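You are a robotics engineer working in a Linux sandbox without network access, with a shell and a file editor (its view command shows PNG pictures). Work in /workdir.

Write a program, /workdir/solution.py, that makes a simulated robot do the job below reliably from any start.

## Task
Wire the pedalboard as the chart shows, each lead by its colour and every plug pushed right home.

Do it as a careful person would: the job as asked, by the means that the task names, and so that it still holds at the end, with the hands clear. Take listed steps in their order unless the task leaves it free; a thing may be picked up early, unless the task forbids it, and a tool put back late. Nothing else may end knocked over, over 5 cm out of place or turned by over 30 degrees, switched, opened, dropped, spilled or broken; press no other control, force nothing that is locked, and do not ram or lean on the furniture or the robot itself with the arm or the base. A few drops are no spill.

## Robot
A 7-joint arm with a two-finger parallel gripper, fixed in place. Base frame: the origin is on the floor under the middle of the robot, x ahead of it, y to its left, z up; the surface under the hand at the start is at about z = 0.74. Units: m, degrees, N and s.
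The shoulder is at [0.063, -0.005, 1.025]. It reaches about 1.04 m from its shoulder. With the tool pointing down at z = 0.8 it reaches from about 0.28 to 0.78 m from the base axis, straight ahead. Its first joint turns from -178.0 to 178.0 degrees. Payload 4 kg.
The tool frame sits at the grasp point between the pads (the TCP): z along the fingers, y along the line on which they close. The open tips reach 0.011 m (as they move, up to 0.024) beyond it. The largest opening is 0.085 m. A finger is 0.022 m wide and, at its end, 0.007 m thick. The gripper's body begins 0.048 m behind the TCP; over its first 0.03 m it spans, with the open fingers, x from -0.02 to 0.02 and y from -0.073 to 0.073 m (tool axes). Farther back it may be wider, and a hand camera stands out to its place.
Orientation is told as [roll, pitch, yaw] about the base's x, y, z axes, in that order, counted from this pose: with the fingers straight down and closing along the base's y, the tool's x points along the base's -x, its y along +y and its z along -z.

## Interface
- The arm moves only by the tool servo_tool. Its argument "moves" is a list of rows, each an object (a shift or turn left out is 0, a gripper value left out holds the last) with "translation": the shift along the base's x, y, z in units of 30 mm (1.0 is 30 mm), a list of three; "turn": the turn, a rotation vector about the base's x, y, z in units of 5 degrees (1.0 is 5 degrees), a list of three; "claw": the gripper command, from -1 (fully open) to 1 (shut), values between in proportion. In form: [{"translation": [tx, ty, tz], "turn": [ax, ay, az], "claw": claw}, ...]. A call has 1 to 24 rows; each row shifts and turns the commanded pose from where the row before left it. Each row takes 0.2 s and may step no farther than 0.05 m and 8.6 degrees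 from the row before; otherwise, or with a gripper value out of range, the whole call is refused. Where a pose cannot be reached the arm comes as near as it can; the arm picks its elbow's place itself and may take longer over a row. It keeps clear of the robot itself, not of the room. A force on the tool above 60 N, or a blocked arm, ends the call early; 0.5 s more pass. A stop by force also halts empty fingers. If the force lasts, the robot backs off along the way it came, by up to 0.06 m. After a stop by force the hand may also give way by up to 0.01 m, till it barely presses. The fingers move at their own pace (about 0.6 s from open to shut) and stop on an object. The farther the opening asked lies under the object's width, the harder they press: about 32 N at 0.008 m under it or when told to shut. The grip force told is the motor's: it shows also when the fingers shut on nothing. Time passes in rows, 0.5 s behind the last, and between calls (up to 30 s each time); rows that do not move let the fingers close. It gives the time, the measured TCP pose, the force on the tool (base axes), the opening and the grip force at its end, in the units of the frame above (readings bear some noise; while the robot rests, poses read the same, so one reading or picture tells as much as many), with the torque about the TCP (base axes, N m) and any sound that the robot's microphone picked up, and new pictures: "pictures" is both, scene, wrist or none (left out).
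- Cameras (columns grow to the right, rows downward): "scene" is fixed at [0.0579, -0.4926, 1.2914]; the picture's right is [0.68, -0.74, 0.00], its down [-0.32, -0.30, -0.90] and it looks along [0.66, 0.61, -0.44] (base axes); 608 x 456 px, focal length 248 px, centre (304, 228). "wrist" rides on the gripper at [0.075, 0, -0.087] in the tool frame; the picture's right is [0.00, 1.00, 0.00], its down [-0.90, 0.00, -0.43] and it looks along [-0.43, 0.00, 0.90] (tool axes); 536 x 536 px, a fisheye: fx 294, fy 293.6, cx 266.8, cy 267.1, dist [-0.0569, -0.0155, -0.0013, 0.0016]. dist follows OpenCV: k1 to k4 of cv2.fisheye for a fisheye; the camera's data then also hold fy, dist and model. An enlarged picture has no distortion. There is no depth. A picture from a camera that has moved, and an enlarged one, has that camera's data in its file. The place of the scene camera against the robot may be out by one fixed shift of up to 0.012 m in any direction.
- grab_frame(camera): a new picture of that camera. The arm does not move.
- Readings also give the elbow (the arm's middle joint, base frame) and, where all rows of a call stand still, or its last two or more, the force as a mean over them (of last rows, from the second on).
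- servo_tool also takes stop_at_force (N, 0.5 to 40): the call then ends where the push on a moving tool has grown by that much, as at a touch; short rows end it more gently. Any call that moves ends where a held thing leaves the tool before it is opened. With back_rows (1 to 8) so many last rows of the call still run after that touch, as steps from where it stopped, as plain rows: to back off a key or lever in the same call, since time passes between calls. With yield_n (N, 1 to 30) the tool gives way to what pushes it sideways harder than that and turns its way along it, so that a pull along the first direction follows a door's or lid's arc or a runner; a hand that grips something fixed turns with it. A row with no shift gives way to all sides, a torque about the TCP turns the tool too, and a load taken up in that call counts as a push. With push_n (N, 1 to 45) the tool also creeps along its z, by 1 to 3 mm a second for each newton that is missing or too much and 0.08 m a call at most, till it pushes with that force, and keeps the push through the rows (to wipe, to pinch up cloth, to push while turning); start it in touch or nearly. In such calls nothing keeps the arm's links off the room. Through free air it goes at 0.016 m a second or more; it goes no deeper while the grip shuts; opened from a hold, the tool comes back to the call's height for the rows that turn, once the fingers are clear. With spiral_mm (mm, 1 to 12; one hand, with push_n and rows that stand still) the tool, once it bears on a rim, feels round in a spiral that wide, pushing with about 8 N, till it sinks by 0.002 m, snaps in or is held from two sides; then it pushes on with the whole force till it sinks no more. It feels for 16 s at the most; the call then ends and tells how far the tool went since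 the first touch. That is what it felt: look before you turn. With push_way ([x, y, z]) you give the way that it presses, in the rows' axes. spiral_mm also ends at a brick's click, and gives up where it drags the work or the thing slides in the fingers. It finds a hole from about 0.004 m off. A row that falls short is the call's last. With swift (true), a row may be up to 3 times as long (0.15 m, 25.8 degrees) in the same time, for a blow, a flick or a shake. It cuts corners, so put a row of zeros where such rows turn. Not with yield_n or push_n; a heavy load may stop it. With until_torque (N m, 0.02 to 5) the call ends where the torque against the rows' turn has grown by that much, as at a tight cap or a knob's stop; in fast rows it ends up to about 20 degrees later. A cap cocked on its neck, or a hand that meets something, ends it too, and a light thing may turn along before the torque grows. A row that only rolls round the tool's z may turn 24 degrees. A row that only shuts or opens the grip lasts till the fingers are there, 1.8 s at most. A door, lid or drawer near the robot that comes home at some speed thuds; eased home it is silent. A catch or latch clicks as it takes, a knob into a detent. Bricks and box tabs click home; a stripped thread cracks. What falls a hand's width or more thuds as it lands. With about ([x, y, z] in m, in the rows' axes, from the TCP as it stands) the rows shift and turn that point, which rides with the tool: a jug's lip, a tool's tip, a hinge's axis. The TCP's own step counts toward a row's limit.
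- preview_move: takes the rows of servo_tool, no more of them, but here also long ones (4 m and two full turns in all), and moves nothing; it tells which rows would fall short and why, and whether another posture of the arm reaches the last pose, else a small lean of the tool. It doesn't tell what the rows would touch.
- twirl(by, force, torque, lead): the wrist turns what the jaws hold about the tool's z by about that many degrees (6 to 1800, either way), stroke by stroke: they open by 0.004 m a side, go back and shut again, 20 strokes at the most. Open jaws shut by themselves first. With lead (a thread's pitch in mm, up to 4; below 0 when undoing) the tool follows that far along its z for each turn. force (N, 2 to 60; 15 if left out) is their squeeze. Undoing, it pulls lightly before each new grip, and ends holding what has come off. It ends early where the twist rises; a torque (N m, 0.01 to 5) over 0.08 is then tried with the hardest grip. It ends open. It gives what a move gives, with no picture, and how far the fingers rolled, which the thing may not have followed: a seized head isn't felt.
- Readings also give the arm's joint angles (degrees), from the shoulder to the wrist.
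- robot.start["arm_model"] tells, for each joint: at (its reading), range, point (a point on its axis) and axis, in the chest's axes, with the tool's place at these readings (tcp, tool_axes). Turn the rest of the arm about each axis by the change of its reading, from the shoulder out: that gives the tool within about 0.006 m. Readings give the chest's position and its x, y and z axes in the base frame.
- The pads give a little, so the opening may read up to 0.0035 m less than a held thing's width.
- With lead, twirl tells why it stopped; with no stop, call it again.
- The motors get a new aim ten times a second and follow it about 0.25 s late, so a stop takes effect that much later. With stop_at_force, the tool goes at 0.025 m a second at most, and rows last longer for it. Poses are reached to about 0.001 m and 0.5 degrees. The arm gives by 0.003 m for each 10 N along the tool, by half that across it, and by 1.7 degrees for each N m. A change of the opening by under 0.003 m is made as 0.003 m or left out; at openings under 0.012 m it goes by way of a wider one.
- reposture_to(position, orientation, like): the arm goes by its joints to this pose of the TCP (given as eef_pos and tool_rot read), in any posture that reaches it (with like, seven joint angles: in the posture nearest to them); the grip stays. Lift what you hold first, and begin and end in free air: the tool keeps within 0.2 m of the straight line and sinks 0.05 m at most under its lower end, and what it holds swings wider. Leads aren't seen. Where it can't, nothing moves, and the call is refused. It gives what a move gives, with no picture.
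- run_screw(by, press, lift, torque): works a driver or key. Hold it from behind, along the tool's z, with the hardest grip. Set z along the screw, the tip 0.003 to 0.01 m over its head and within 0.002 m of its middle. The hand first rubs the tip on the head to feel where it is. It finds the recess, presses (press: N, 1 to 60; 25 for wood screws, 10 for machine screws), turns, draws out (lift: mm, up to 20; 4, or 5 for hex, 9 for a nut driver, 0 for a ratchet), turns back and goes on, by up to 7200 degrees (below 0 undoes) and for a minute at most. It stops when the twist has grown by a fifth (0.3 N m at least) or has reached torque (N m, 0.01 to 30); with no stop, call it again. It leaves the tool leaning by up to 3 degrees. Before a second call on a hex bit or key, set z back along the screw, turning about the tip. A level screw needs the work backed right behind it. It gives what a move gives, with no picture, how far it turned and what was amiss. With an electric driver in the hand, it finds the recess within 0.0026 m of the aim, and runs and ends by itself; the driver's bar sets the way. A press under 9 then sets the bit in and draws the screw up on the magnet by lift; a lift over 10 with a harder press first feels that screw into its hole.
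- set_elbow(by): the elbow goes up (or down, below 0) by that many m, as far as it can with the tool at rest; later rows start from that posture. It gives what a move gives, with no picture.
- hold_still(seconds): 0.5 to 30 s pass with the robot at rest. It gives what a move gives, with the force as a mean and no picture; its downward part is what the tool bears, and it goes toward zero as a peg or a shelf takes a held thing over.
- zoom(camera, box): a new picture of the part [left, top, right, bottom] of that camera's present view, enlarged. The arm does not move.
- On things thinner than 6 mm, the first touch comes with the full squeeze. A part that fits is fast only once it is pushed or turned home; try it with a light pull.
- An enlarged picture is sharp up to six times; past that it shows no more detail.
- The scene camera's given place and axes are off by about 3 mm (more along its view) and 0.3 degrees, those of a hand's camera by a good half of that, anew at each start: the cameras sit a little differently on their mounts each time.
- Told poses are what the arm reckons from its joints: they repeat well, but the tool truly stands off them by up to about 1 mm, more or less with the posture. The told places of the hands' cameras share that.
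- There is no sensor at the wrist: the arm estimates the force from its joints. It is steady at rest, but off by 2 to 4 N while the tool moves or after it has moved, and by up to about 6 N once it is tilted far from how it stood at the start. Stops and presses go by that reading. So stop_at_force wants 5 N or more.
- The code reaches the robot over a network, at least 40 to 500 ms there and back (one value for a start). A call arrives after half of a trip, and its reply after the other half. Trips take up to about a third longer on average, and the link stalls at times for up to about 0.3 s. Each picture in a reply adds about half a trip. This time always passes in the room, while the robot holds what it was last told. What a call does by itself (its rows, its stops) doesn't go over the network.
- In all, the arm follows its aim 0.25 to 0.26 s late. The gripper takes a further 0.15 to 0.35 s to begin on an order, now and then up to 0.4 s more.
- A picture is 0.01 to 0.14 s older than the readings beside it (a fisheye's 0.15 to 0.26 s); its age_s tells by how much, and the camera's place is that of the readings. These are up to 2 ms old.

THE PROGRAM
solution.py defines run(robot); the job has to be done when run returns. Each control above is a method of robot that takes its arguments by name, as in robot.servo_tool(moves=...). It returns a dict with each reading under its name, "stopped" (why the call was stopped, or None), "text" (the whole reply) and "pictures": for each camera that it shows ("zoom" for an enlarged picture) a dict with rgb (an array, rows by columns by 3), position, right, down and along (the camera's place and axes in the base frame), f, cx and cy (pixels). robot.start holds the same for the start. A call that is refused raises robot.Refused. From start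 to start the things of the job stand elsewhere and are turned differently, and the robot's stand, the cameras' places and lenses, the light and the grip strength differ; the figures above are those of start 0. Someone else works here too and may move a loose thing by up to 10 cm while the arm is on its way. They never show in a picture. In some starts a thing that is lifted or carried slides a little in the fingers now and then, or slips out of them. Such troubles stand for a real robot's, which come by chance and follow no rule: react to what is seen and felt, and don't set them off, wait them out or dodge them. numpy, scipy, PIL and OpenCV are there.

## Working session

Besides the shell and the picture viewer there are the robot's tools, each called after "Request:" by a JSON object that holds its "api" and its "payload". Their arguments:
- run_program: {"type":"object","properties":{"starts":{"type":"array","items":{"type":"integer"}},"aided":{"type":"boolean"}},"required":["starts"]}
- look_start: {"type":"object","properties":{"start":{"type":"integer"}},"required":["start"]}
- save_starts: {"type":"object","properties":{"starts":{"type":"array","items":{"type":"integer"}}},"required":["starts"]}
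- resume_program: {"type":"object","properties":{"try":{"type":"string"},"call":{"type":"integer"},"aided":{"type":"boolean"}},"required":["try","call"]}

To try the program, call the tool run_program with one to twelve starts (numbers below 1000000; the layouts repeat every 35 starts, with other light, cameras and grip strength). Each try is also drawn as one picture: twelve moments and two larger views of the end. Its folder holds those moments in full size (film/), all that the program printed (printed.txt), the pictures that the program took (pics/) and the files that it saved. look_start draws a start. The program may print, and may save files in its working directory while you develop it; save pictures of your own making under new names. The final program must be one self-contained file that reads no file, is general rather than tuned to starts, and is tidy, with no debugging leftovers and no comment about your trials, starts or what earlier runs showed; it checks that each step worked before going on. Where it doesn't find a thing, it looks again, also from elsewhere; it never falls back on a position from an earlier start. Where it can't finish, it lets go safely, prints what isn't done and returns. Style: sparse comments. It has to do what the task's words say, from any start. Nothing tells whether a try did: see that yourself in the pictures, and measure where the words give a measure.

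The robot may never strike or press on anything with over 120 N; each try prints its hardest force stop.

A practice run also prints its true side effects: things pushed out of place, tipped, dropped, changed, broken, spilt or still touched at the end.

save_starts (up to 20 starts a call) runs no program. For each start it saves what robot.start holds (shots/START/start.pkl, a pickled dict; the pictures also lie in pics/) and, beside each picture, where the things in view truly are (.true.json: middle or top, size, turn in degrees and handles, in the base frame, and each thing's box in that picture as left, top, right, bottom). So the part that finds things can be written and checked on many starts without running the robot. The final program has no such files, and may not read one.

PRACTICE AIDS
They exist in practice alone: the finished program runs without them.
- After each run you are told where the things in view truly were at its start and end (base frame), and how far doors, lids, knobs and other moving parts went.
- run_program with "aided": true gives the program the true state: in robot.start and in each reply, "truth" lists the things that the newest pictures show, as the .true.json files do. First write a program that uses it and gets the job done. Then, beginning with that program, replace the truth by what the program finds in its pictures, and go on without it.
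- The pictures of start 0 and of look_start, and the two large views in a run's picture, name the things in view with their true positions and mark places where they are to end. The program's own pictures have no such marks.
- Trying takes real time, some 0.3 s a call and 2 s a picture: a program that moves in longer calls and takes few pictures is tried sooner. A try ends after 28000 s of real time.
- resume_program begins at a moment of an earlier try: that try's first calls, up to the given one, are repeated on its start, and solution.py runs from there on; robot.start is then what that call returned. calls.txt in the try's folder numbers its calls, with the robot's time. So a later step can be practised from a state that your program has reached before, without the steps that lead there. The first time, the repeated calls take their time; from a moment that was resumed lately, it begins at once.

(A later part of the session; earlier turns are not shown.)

```bash
cd /workdir/dev && ls -la && cat build.py && cat p1_geometry.py
```

```text
total 128
drwxr-xr-x 2 agent agent  4096 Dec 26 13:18 .
drwxr-xr-x 7 agent agent  4096 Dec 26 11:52 ..
-rw-r--r-- 1 agent agent  2134 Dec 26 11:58 base.py
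-rw-r--r-- 1 agent agent  1750 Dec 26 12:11 board.py
-rw-r--r-- 1 agent agent   428 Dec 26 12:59 build.py
-rw-r--r-- 1 agent agent  2527 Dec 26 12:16 cam.py
-rw-r--r-- 1 agent agent  2715 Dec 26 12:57 dv.py
-rw-r--r-- 1 agent agent  2795 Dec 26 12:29 guess.pkl
-rw-r--r-- 1 agent agent  5295 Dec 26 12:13 lib0.py
-rw-r--r-- 1 agent agent  9239 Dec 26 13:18 p1_geometry.py
-rw-r--r-- 1 agent agent  4849 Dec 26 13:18 p2_board.py
-rw-r--r-- 1 agent agent  9673 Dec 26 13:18 p3_plugs.py
-rw-r--r-- 1 agent agent  7295 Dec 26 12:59 p4_arm.py
-rw-r--r-- 1 agent agent 12163 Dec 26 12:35 p5_job.py
-rw-r--r-- 1 agent agent  3825 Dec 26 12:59 p9_dev.py
-rw-r--r-- 1 agent agent  2017 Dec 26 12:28 t_cal.py
-rw-r--r-- 1 agent agent   672 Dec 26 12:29 t_chart.py
-rw-r--r-- 1 agent agent   425 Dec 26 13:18 t_held.py
-rw-r--r-- 1 agent agent  1891 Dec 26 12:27 t_plug.py
-rw-r--r-- 1 agent agent   665 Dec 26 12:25 t_sock.py
-rw-r--r-- 1 agent agent   894 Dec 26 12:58 t_track.py
-rw-r--r-- 1 agent agent  1301 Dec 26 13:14 t_two.py
-rw-r--r-- 1 agent agent  1203 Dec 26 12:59 x_spiral.py
import sys,glob
src=''.join(open(f).read() for f in sorted(glob.glob('/workdir/dev/p[1-8]_*.py')))
if 'final' in sys.argv:
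    src=''.join(l for l in src.splitlines(True) if '#DBG' not in l)
else:
    src+=open('/workdir/dev/p9_dev.py').read()
for a in sys.argv[1:]:
    if a.endswith('.py'): src+=open(a).read()
compile(src,'solution.py','exec')
open('/workdir/solution.py','w').write(src)
print(len(src.splitlines()),'lines')
"""Wire the pedalboard: find each plug, pinch it from above and push it home.

Once the board is found, everything is in its frame: the origin lies on the floor under the middle
of the socket faces, x points into the sockets, y to the left, z up.
"""
import re
from dataclasses import astuple, dataclass, replace
from functools import partial

import cv2
import numpy as np
from scipy.optimize import least_squares
from scipy.spatial.transform import Rotation

TABLE = 0.74
SOCKET_Z = TABLE + 0.037
PEDALS = {"DRIVE": 0.21, "CHORUS": 0.07, "POWER": -0.07, "DELAY": -0.21}
LABELS = {"DRIVE": ("IN", "18V", "OUT"), "CHORUS": ("IN", "9V", "OUT"),
          "POWER": ("18V", "9V", "12V"), "DELAY": ("IN", "12V", "OUT")}
SOCKETS = {f"{pedal} {label}": y + 0.04 * (1 - k)
           for pedal, y in PEDALS.items() for k, label in enumerate(LABELS[pedal])}
CHART = {"red": ("DRIVE OUT", "CHORUS IN"), "blue": ("CHORUS OUT", "DELAY IN"),
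         "yellow": ("POWER 18V", "DRIVE 18V"), "green": ("POWER 9V", "CHORUS 9V"),
         "black": ("POWER 12V", "DELAY 12V")}

X, Y, Z = np.eye(3)
TIPS = 0.024
PAD_HALF = 0.011
PAD_THICK = 0.0075


@dataclass(frozen=True)
class Kind:
    radius: float
    half: float
    pin: float
    pin_radius: float
    boot: tuple


JACK = Kind(0.007, 0.017, 0.030, 0.0032, (0.0041, 0.0031))
BARREL = Kind(0.0055, 0.014, 0.010, 0.00275, (0.0039, 0.0028))
KINDS = {"red": JACK, "blue": JACK, "yellow": BARREL, "green": BARREL, "black": BARREL}
BOOT = 0.010


def unit(v):
    return v / (np.linalg.norm(v, axis=-1, keepdims=True) + 1e-12)


def turned(axis, degrees):
    return Rotation.from_rotvec(np.asarray(axis, float) * degrees, degrees=True).as_matrix()


def heading(yaw, pitch=0.0):
    yaw, pitch = np.radians(yaw), np.radians(pitch)
    return np.array([np.cos(yaw) * np.cos(pitch), np.sin(yaw) * np.cos(pitch), np.sin(pitch)])


def bearing(v):
    return np.degrees(np.arctan2(v[1], v[0]))


def wrapped(degrees):
    return (degrees + 180) % 360 - 180


@dataclass
class Pose:
    """The tool: with no roll or pitch its fingers point down and its camera looks on along yaw."""
    position: np.ndarray
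    yaw: float
    roll: float = 0.0
    pitch: float = 0.0

    @property
    def axes(self):
        angles = self.yaw, self.roll, -self.pitch
        return Rotation.from_euler("ZXY", angles, degrees=True).as_matrix() * (-1, 1, -1)

    def shifted(self, by):
        return replace(self, position=self.position + by)

    def towards(self, other, share):
        return Pose(*(a + share * (b - a) for a, b in zip(astuple(self), astuple(other))))

    def place(self, point):
        return self.position + self.axes @ point

    def local(self, points):
        return (points - self.position) @ self.axes

    def putting(self, point, at):
        """This orientation, placed so that a point of the tool's frame lies at a given place."""
        return replace(self, position=at - self.axes @ point)


@dataclass
class Plug:
    colour: str
    centre: np.ndarray
    yaw: float
    pitch: float = 0.0
    score: float = 0.0

    @property
    def kind(self):
        return KINDS[self.colour]

    @property
    def axis(self):
        return heading(self.yaw, self.pitch)

    def at(self, along):
        return self.centre + along * self.axis

    @property
    def tip(self):
        return self.at(self.kind.half + self.kind.pin)

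    def local(self, points):
        """Distances of points along the plug and to its left, seen from above."""
        d = points[..., :2] - self.centre[:2]
        return d @ heading(self.yaw)[:2], d @ heading(self.yaw + 90)[:2]


class View:
    """A picture with its camera, pinhole or fisheye."""

    def __init__(self, picture):
        self.rgb = np.ascontiguousarray(picture["rgb"])
        self.position = np.array(picture["position"], float)
        u, _, vt = np.linalg.svd(np.array([picture[k] for k in ("right", "down", "along")], float))
        self.axes = u @ vt
        self.focal = np.array([picture["f"], picture.get("fy", picture["f"])])
        self.middle = np.array([picture["cx"], picture["cy"]])
        self.dist = picture["dist"] if picture.get("model") == "fisheye" else None

    def move_to_frame(self, origin, axes):
        self.position = (self.position - origin) @ axes
        self.axes = self.axes @ axes
        return self

    def stretch(self, angle):
        return np.polyval([*self.dist[::-1], 1], np.minimum(angle, 1.3) ** 2)

    def project(self, points):
        q = (np.asarray(points, float) - self.position) @ self.axes.T
        if self.dist is None:
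            scale = 1 / np.maximum(q[..., 2], 1e-4)
        else:
            off = np.hypot(q[..., 0], q[..., 1]) + 1e-12
            angle = np.arctan2(off, q[..., 2])
            scale = angle * self.stretch(angle) / off
        return q[..., :2] * scale[..., None] * self.focal + self.middle

    def rays(self, pixels):
        q = (np.asarray(pixels, float) - self.middle) / self.focal
        if self.dist is not None:
            angle = off = np.linalg.norm(q, axis=-1, keepdims=True) + 1e-12
            for _ in range(8):
                angle = off / self.stretch(angle)
            q = q * np.tan(np.minimum(angle, 1.5)) / off
        return unit(np.concatenate([q, np.ones_like(q[..., :1])], -1)) @ self.axes

    def on_level(self, pixels, z):
        rays = self.rays(pixels)
        return self.position + rays * (z - self.position[2]) / np.minimum(rays[..., 2:], -1e-3)

    def sample(self, points, image=None):
        return pick_pixels(self.rgb if image is None else image, self.project(points))


def pick_pixels(image, pixels):
    pixels = np.clip(pixels, -1e4, 1e4).astype(np.float32)
    return cv2.remap(image, pixels[..., 0], pixels[..., 1], cv2.INTER_LINEAR)


def lattice(xs, ys, zs):
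    return np.stack(np.meshgrid(xs, ys, zs, indexing="ij"), -1).reshape(-1, 3)


def level_grid(xs, ys, z):
    return lattice(xs, ys, z).reshape(len(xs), len(ys), 3)


def box(middle, *halves):
    return middle + lattice(*[(-half, half) for half in halves])


def span(half, step):
    return np.arange(-half, half + step / 2, step)


def ramp(value, low, high):
    return np.clip((value - low) / (high - low), 0, 1).astype(np.float32)


def hue_share(rgb, hue, spread, vivid=0.2):
    """How surely each pixel has this hue, 0 to 1."""
    h, s, v = cv2.split(cv2.cvtColor(rgb.astype(np.float32), cv2.COLOR_RGB2HSV))
    return ramp(np.abs(wrapped(h - hue)), 2 * spread, spread) * ramp(s * v / (v + 8), vivid, vivid + 0.15)


def contrast(view, image, points, normals, shifts):
    """How well an outline lies on falling edges of the image, for each of the shifts."""
    inner, outer = (view.sample(points + shifts[:, None] + gap * normals, image) for gap in (-5e-4, 5e-4))
    return np.sqrt(np.maximum(inner - outer, 0)).sum(1)


def fit_outline(outlines, guess, slack, reaches):
    """Fit a model's outlines to the edges in pictures.

    outlines is a list of (view, image, outline); the image is high inside the model, and
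    outline(params) gives points with outward normals. slack is each parameter's prior spread.
    Returns the parameters and the share of points that lie on an edge.
    """
    guess, slack = np.array(guess, float), np.array(slack, float)
    step = np.zeros(len(guess))
    for reach in reaches:
        found = [find_edges(view, image, *outline(guess + step * slack), reach)
                 for view, image, outline in outlines]

        def misses(trial):
            return [np.sum((view.project(outline(guess + trial * slack)[0]) - edge) * normal, 1)
                    for (view, _, outline), (edge, normal, _) in zip(outlines, found)]

        weight = np.concatenate([w for _, _, w in found])
        noise = max(reach / 8, 1e-4)
        step = least_squares(lambda s: np.r_[np.concatenate(misses(s)) * weight / noise * 0.5, 0.5 * s],
                             step, loss="cauchy", f_scale=0.7, max_nfev=12).x
    on_edge = (np.abs(np.concatenate(misses(step))) < 4e-4) & (weight > 0.3)
    return guess + step * slack, on_edge.mean()


def find_edges(view, image, points, normals, reach):
    """The steepest fall of the image along each normal: its pixel, metres per pixel, and strength."""
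    start = view.project(points)
    way = (view.project(points + 1e-4 * normals) - start) / 1e-4
    count = max(5, int(2 * reach * np.median(np.linalg.norm(way, axis=1))) + 3)
    offsets = np.linspace(-reach, reach, 2 * count + 1)
    pixels = start[:, None] + offsets[None, :, None] * way[:, None]
    profile = pick_pixels(image, pixels)
    fall = profile[:, :-4] - profile[:, 4:]
    best = (fall * (1 - 0.3 * (offsets[2:-2] / reach) ** 2))[:, 1:-1].argmax(1) + 1
    rows = np.arange(len(best))
    before, peak, after = (fall[rows, best + k] for k in (-1, 0, 1))
    fraction = np.clip((after - before) / (2 * np.maximum(2 * peak - before - after, 1e-6)), -1, 1)
    shift = offsets[best + 2] + fraction * (offsets[1] - offsets[0])
    inside = ((pixels > 1) & (pixels < np.array(image.shape[::-1]) - 2)).all((1, 2))
    strength = ramp(peak, 0.5, max(0.5 * np.percentile(peak, 70), 3.0)) * inside
    return start + shift[:, None] * way, way / np.sum(way ** 2, 1, keepdims=True), strength
```

```bash
cd /workdir/dev && cat p2_board.py && cat p3_plugs.py
```

```text
def guess_board(views):
    """Candidates (score, face origin, yaw) for the row of orange, purple, grey and teal boxes."""
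    cell = 0.008
    span = np.arange(-1.05, 1.05, cell)
    grid = level_grid(span, span, TABLE + 0.055)
    spots = np.zeros((3, len(span), len(span)), np.float32)
    for view in views:
        top = view.sample(grid)
        for spot, (hue, spread) in zip(spots, ((22, 12), (272, 16), (178, 16))):
            share = hue_share(top, hue, spread)
            spot += np.clip(cv2.GaussianBlur(share, (0, 0), 3.5) - 1.3 * cv2.blur(share, (35, 35)), 0, 1)
    spots = np.sqrt(spots + 0.01)
    candidates = []
    for yaw in range(-180, 180, 2):
        score = (grid @ heading(yaw) > 0.3).astype(np.float32)
        for spot, pedal in zip(spots, ("DRIVE", "CHORUS", "DELAY")):
            dx, dy, _ = -PEDALS[pedal] * heading(yaw + 90) / cell
            score *= cv2.warpAffine(spot, np.float32([[1, 0, dy], [0, 1, dx]]), spot.shape)
        best = np.unravel_index(score.argmax(), score.shape)
        candidates.append((score[best], grid[best] * (1, 1, 0) - 0.035 * heading(yaw), yaw))
    return max(candidates, key=lambda c: c[0])


def find_holes(view):
    """Middles of the dark discs that have a socket's size and shape, on the sockets' level."""
    bright = cv2.GaussianBlur(view.rgb.max(2).astype(np.float32), (0, 0), 0.8)
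    size = int(view.focal[0] * 0.011 / np.linalg.norm(view.position - (0, view.position[1], SOCKET_Z))) | 1
    around = cv2.morphologyEx(bright, cv2.MORPH_CLOSE, np.ones((size, size), np.uint8))
    holes = []
    for darkness in (0.55, 0.7, 0.4):
        dark = (bright < darkness * around).astype(np.uint8)
        for contour in cv2.findContours(dark, cv2.RETR_LIST, cv2.CHAIN_APPROX_NONE)[0]:
            if not 14 < len(contour) < 5 * size:
                continue
            rim = contour[:, 0].astype(float)
            middle = view.on_level(cv2.fitEllipse(contour)[0], SOCKET_Z)
            if abs(middle[0]) > 0.06 or middle[0] - view.position[0] < 0.04:
                continue
            rays = view.rays(rim)
            on_face = view.position + rays * (middle[0] - view.position[0]) / rays[:, :1]
            radii = np.linalg.norm(on_face - middle, axis=1)
            fresh = all(np.linalg.norm(middle - other) > 0.003 for other in holes)
            if 0.0023 < radii.mean() < 0.0043 and radii.std() < 0.14 * radii.mean() and fresh:
                holes.append(middle)
    return holes


def match_sockets(holes):
    """The board's shift and yaw that put the most sockets on holes, and how many those are."""
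    ys = np.array(list(SOCKETS.values()))
    holes = np.reshape(holes, (-1, 3))[:, :2]
    best = (0, np.zeros(3), 0.0)
    for yaw in np.arange(-12, 12.1, 0.5):
        row = ys[:, None] * heading(yaw + 90)[:2]
        for shift in (holes[:, None] - row).reshape(-1, 2):
            gaps = np.linalg.norm(holes[:, None] - row - shift, axis=2)
            hit = gaps.min(0) < 0.003
            if hit.sum() > max(best[0], 2) and np.linalg.norm(shift) < 0.1:
                seen = holes[gaps.argmin(0)[hit]]
                along = unit(np.polyfit(ys[hit], seen, 1)[0])
                origin = (seen - ys[hit, None] * along).mean(0)
                best = (hit.sum(), np.r_[origin, 0], bearing(along) - 90)
    return best


def pad_outline(side, opening, eye):
    """The outline of an open finger's pad in the tool frame, as the hand camera sees it."""
    inner = opening / 2
    edges = (((0.0100, inner + 0.001, 0.0100), (0.0100, inner + 0.006, 0.0100), X),
             ((0.0050, inner, 0.0108), (-0.0040, inner, 0.0108), Z),
             ((-0.0095, inner, 0.002), (-0.0095, inner, -0.012), -X),
             ((0.0110, inner + 0.0070, 0.006), (0.0110, inner + 0.0070, 0.002), Y))
    points, normals = [], []
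    for start, end, outward in np.array(edges) * (1, side, 1):
        line = np.linspace(start, end, 8)
        normal = unit(np.cross(end - start, line - eye))
        points.append(line)
        normals.append(normal * np.sign(normal @ outward)[:, None])
    return np.concatenate(points), np.concatenate(normals)


def camera_error(views, opening):
    """How far the hand camera truly sits from its told place, from views of both pads in the tool frame."""
    images = [-cv2.GaussianBlur(view.rgb.astype(np.float32).mean(2), (0, 0), 1.0) for view in views]
    shapes = [pad_outline(side, opening, view.position) for side, view in zip((-1, 1), views)]
    shifts = lattice(*[span(0.006, 0.00075)] * 3)
    rough = shifts[sum(contrast(*seen, *shape, -shifts) for seen, shape in zip(zip(views, images), shapes)).argmax()]
    outlines = [(view, image, lambda shift, p=p, n=n: (p - shift, n))
                for view, image, (p, n) in zip(views, images, shapes)]
    return fit_outline(outlines, rough, [0.004] * 3, (0.001, 0.0006))


HUES = {"red": (0, 9, 0.3), "yellow": (48, 10, 0.25), "green": (122, 22, 0.14), "blue": (217, 11, 0.3)}
BOARD_BOXES = (((-0.005, 0.1), (-0.292, 0.292), (TABLE, TABLE + 0.023)),
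               ((-0.001, 0.1), (-0.27, 0.27), (TABLE, TABLE + 0.08)))


def balanced(view):
    """The picture with its colour cast taken out, so that the table is a grey of 160."""
    seen = view.sample(level_grid(np.arange(-0.25, -0.01, 0.004), np.arange(-0.4, 0.4, 0.004), TABLE))
    seen = seen[seen.min(2) > 50].astype(np.float32)
    if len(seen) < 20:
        return view.rgb.astype(np.float32)
    grey = seen[np.ptp(seen, axis=1) < 0.4 * seen.max(1)]
    return view.rgb * (160 / np.median(grey if len(grey) > 10 else seen, 0)).astype(np.float32)


def colour_image(view, colour):
    """An image that is high on things of this colour."""
    r, g, b = cv2.split(cv2.GaussianBlur(balanced(view), (0, 0), 0.8))
    return {"red": r - (g + b) / 2, "yellow": (r + g) / 2 - b, "green": 2 * g - r - b,
            "blue": b - r, "black": -60 * np.log((r + g + b) / 3 + 10)}[colour]


class Map:
    """Where each lead's colour lies on the table, as one view shows it."""

    def __init__(self, view, middle, radius, cell=0.001):
        self.view, self.cell = view, cell
        self.xs = np.arange(max(middle[0] - radius, -0.34), min(middle[0] + radius, 0.12), cell)
        self.ys = np.arange(middle[1] - radius, middle[1] + radius, cell)
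        self.grid = level_grid(self.xs, self.ys, TABLE + 0.005)
        clear = np.pad(np.ones(np.array(view.rgb.shape[:2]) - 4, np.uint8), 2)
        for box in BOARD_BOXES:
            edges = np.meshgrid(box[0], np.linspace(*box[1], 30), box[2])
            corners = np.stack(edges, -1).reshape(30, 4, 3)
            for piece in np.concatenate([corners[1:], corners[:-1]], 1):
                if ((piece - view.position) @ view.axes[2]).min() > 0.02:
                    cv2.fillConvexPoly(clear, cv2.convexHull(np.int32(view.project(piece))), 0)
        rays = unit(self.grid - view.position) @ view.axes.T
        self.valid = (view.sample(self.grid, clear) > 0) & (rays[..., 1] < 0.06 * rays[..., 2]) & (rays[..., 2] > 0.55)
        top = view.sample(self.grid, balanced(view))
        self.shares = {colour: hue_share(top, *hue) * self.valid for colour, hue in HUES.items()}
        light = cv2.GaussianBlur(top.max(2), (0, 0), 0.0004 / cell)
        size = int(0.03 / cell) | 1
        table = cv2.morphologyEx(np.where(self.valid, top.min(2), 160), cv2.MORPH_CLOSE, np.ones((size, size), np.uint8))
        coloured = sum(self.shares.values())
        self.shares["black"] = ramp(light / (table + 1), 0.62, 0.48) * ramp(coloured, 0.5, 0.1) * self.valid
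        self.shares["black"] *= ramp(table, 70, 90)
        self.taken = np.max([*self.shares.values(), ~self.valid], 0)

    def read(self, image, points):
        index = (points[..., :2] - (self.xs[0], self.ys[0])) / self.cell
        return pick_pixels(image.astype(np.float32), index.reshape(-1, index.shape[-2], 2)[..., ::-1]).reshape(index.shape[:-1])

    def others(self, colour):
        return np.max([share for name, share in self.shares.items() if name != colour], 0)

    def plugs(self, colour):
        """Loose plugs of this colour, the surest first."""
        kind, share = KINDS[colour], self.shares[colour]
        thick = cv2.GaussianBlur(share, (0, 0), 0.6 * kind.radius / self.cell)
        others = np.max([s for name, s in self.shares.items() if name not in (colour, "black")], 0)
        filled = np.maximum(share, 0.7 * (others if colour == "black" else self.others(colour)))
        found = []
        for _ in range(8):
            peak = np.unravel_index(thick.argmax(), thick.shape)
            if thick[peak] < 0.62:
                break
            plug = self.match_plug(colour, self.grid[peak], filled)
            near = np.linalg.norm(self.grid - self.grid[peak], axis=2) < 0.008
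            if plug.score > 0.45:
                along, left = plug.local(self.grid)
                near |= (np.abs(along) < kind.half + 0.006) & (np.abs(left) < kind.radius + 0.002)
                found.append(plug)
            thick[near] = 0
        found.sort(key=lambda p: -p.score)
        return [p for k, p in enumerate(found)
                if all(np.linalg.norm(p.centre - q.centre) > 1.7 * kind.radius for q in found[:k])]

    def match_plug(self, colour, near, filled):
        """The best fit of a plug's shape round a thick spot: full body, bare flanks and nose, cord behind."""
        kind, share = KINDS[colour], self.shares[colour]
        ray = unit(near - self.view.position)
        best = Plug(colour, near, 0.0, score=-9)
        along, left = np.meshgrid(np.arange(-0.014, 0.0141, 0.001), np.arange(-0.002, 0.0021, 0.001))
        for yaw in range(-180, 180, 5):
            axis, side = heading(yaw), heading(yaw + 90)
            wide = 1 / np.sqrt(1 - (ray @ side) ** 2)
            half, radius = kind.half + 0.8 * kind.radius * abs(ray @ axis / ray[2]), kind.radius * wide
            centres = near + along.reshape(-1, 1) * axis + left.reshape(-1, 1) * side

            def mean(image, s, n):
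                s, n = np.meshgrid(np.linspace(*s, 9), np.r_[n, np.negative(n)])
                return self.read(image, centres[:, None] + s.reshape(-1, 1) * axis + n.reshape(-1, 1) * side).mean(1)

            score = (mean(filled, (0.001 - half, half - 0.001), (0.5 * radius, radius - 0.001))
                     - 0.5 * mean(share, (-half, half), (radius + 0.0012, radius + 0.003))
                     - 0.4 * mean(share, (half + 0.001, half + 0.009), (0.8 * radius,))
                     - 0.3 * mean(share, (half + 0.004, half + 0.026), (0.0003,)) * (colour != "black")
                     - 0.3 * mean(share, (half + 0.013, half + 0.026), (0.0003,)) * (colour == "black")
                     - 0.3 * mean(share, (-half - 0.009, -half - 0.001), (radius - 0.0003,))
                     + 0.4 * (mean(filled, (-half - 0.022, -half - 0.002), (0.0003,)) - 1))
            k = score.argmax()
            if score[k] > best.score:
                best = Plug(colour, centres[k] * (1, 1, 0) + (TABLE + kind.radius) * Z, float(yaw), score=score[k])
        return best


def plug_outline(plug, eye, flanks=True):
    """Points and outward normals on the outline of the plug's body and boot, as seen from the eye."""
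    kind, axis = plug.kind, plug.axis
    points, normals = [], []
    for end, rounding in ((1, 0.0), (-1, 0.001)):
        middle = plug.at(end * (kind.half - rounding))
        ray = unit(middle - eye)
        side = unit(np.cross(axis, ray))
        angles = np.radians([30, 45, 60])
        if end > 0:
            rim = (0.15, 0.35, 0.55, 0.75, 0.9) if ray @ axis > -0.1 else (0.75, 0.9)
            angles = np.arctan((abs(ray @ axis) + 1e-4) * np.tan(rim))
        angles = np.r_[angles, -angles][:, None]
        normal = end * np.cos(angles) * np.cross(ray, side) + np.sin(angles) * side
        radial = unit(normal - np.outer(normal @ axis, axis))
        points += list(middle + (kind.radius - rounding) * radial + rounding * normal)
        normals += list(normal)
    widths = [(-kind.half - BOOT * t, np.interp(t, (0, 1), kind.boot)) for t in (0.55, 0.7, 0.85)]
    widths += [(t * (kind.half - 0.0015), kind.radius) for t in (np.linspace(-1, 1, 7) if flanks else (-1,))]
    side = unit(np.cross(axis, plug.centre - eye))
    for along, radius in widths:
        points += [plug.at(along) + radius * side, plug.at(along) - radius * side]
        normals += [side, -side]
    return np.array(points), np.array(normals)


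def tip_outline(plug, eye):
    """Points and outward normals round the rounded end of the pin."""
    middle = plug.tip - plug.kind.pin_radius * plug.axis
    ray = unit(middle - eye)
    side = unit(np.cross(plug.axis, ray))
    angles = np.radians(span(63, 14))[:, None]
    normals = np.cos(angles) * np.cross(ray, side) + np.sin(angles) * side
    return middle + plug.kind.pin_radius * normals, normals


def fit_plug(plug, parts, slack, reaches):
    """Fit a plug's pose (x, y, z, yaw, pitch) to its outlines; the score is the share that fits."""
    def posed(params):
        return Plug(plug.colour, params[:3], params[3], params[4])

    outlines = [(view, image, lambda params, shape=shape, eye=view.position: shape(posed(params), eye))
                for view, image, shape in parts]
    params, share = fit_outline(outlines, [*plug.centre, plug.yaw, plug.pitch], slack, reaches)
    return replace(posed(params), score=share)


def measure_still(plug, view, slack=(0.003, 0.003, 1e-4, 5, 0.1)):
    return fit_plug(plug, [(view, colour_image(view, plug.colour), plug_outline)], slack, (0.003, 0.0015, 0.0008))


def measure_held(plug, view):
    """The pose of a plug between the pads, with its tip before the dark board, however it has slid or tilted."""
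    light = cv2.GaussianBlur(balanced(view).max(2), (0, 0), 1.0)
    parts = [(view, colour_image(view, plug.colour), partial(plug_outline, flanks=False)), (view, light, tip_outline)]
    shifts = lattice(span(0.009, 0.0006), (-0.0005, 0, 0.0005), np.arange(-0.006, 0.012, 0.0006))
    unlikely = np.abs(shifts) @ (7, 0, 4)
    best = (0, plug)
    for tilt in span(28, 2):
        tilted = replace(plug, pitch=plug.pitch + tilt)
        match = sum(contrast(view, image, *shape(tilted, view.position), shifts) for _, image, shape in parts)
        match *= 1 - unlikely - 0.002 * abs(tilt)
        if match.max() > best[0]:
            best = (match.max(), replace(tilted, centre=plug.centre + shifts[match.argmax()]))
    return fit_plug(best[1], parts, (0.0005, 0.0005, 0.001, 1, 2), (0.001, 0.0007))
```

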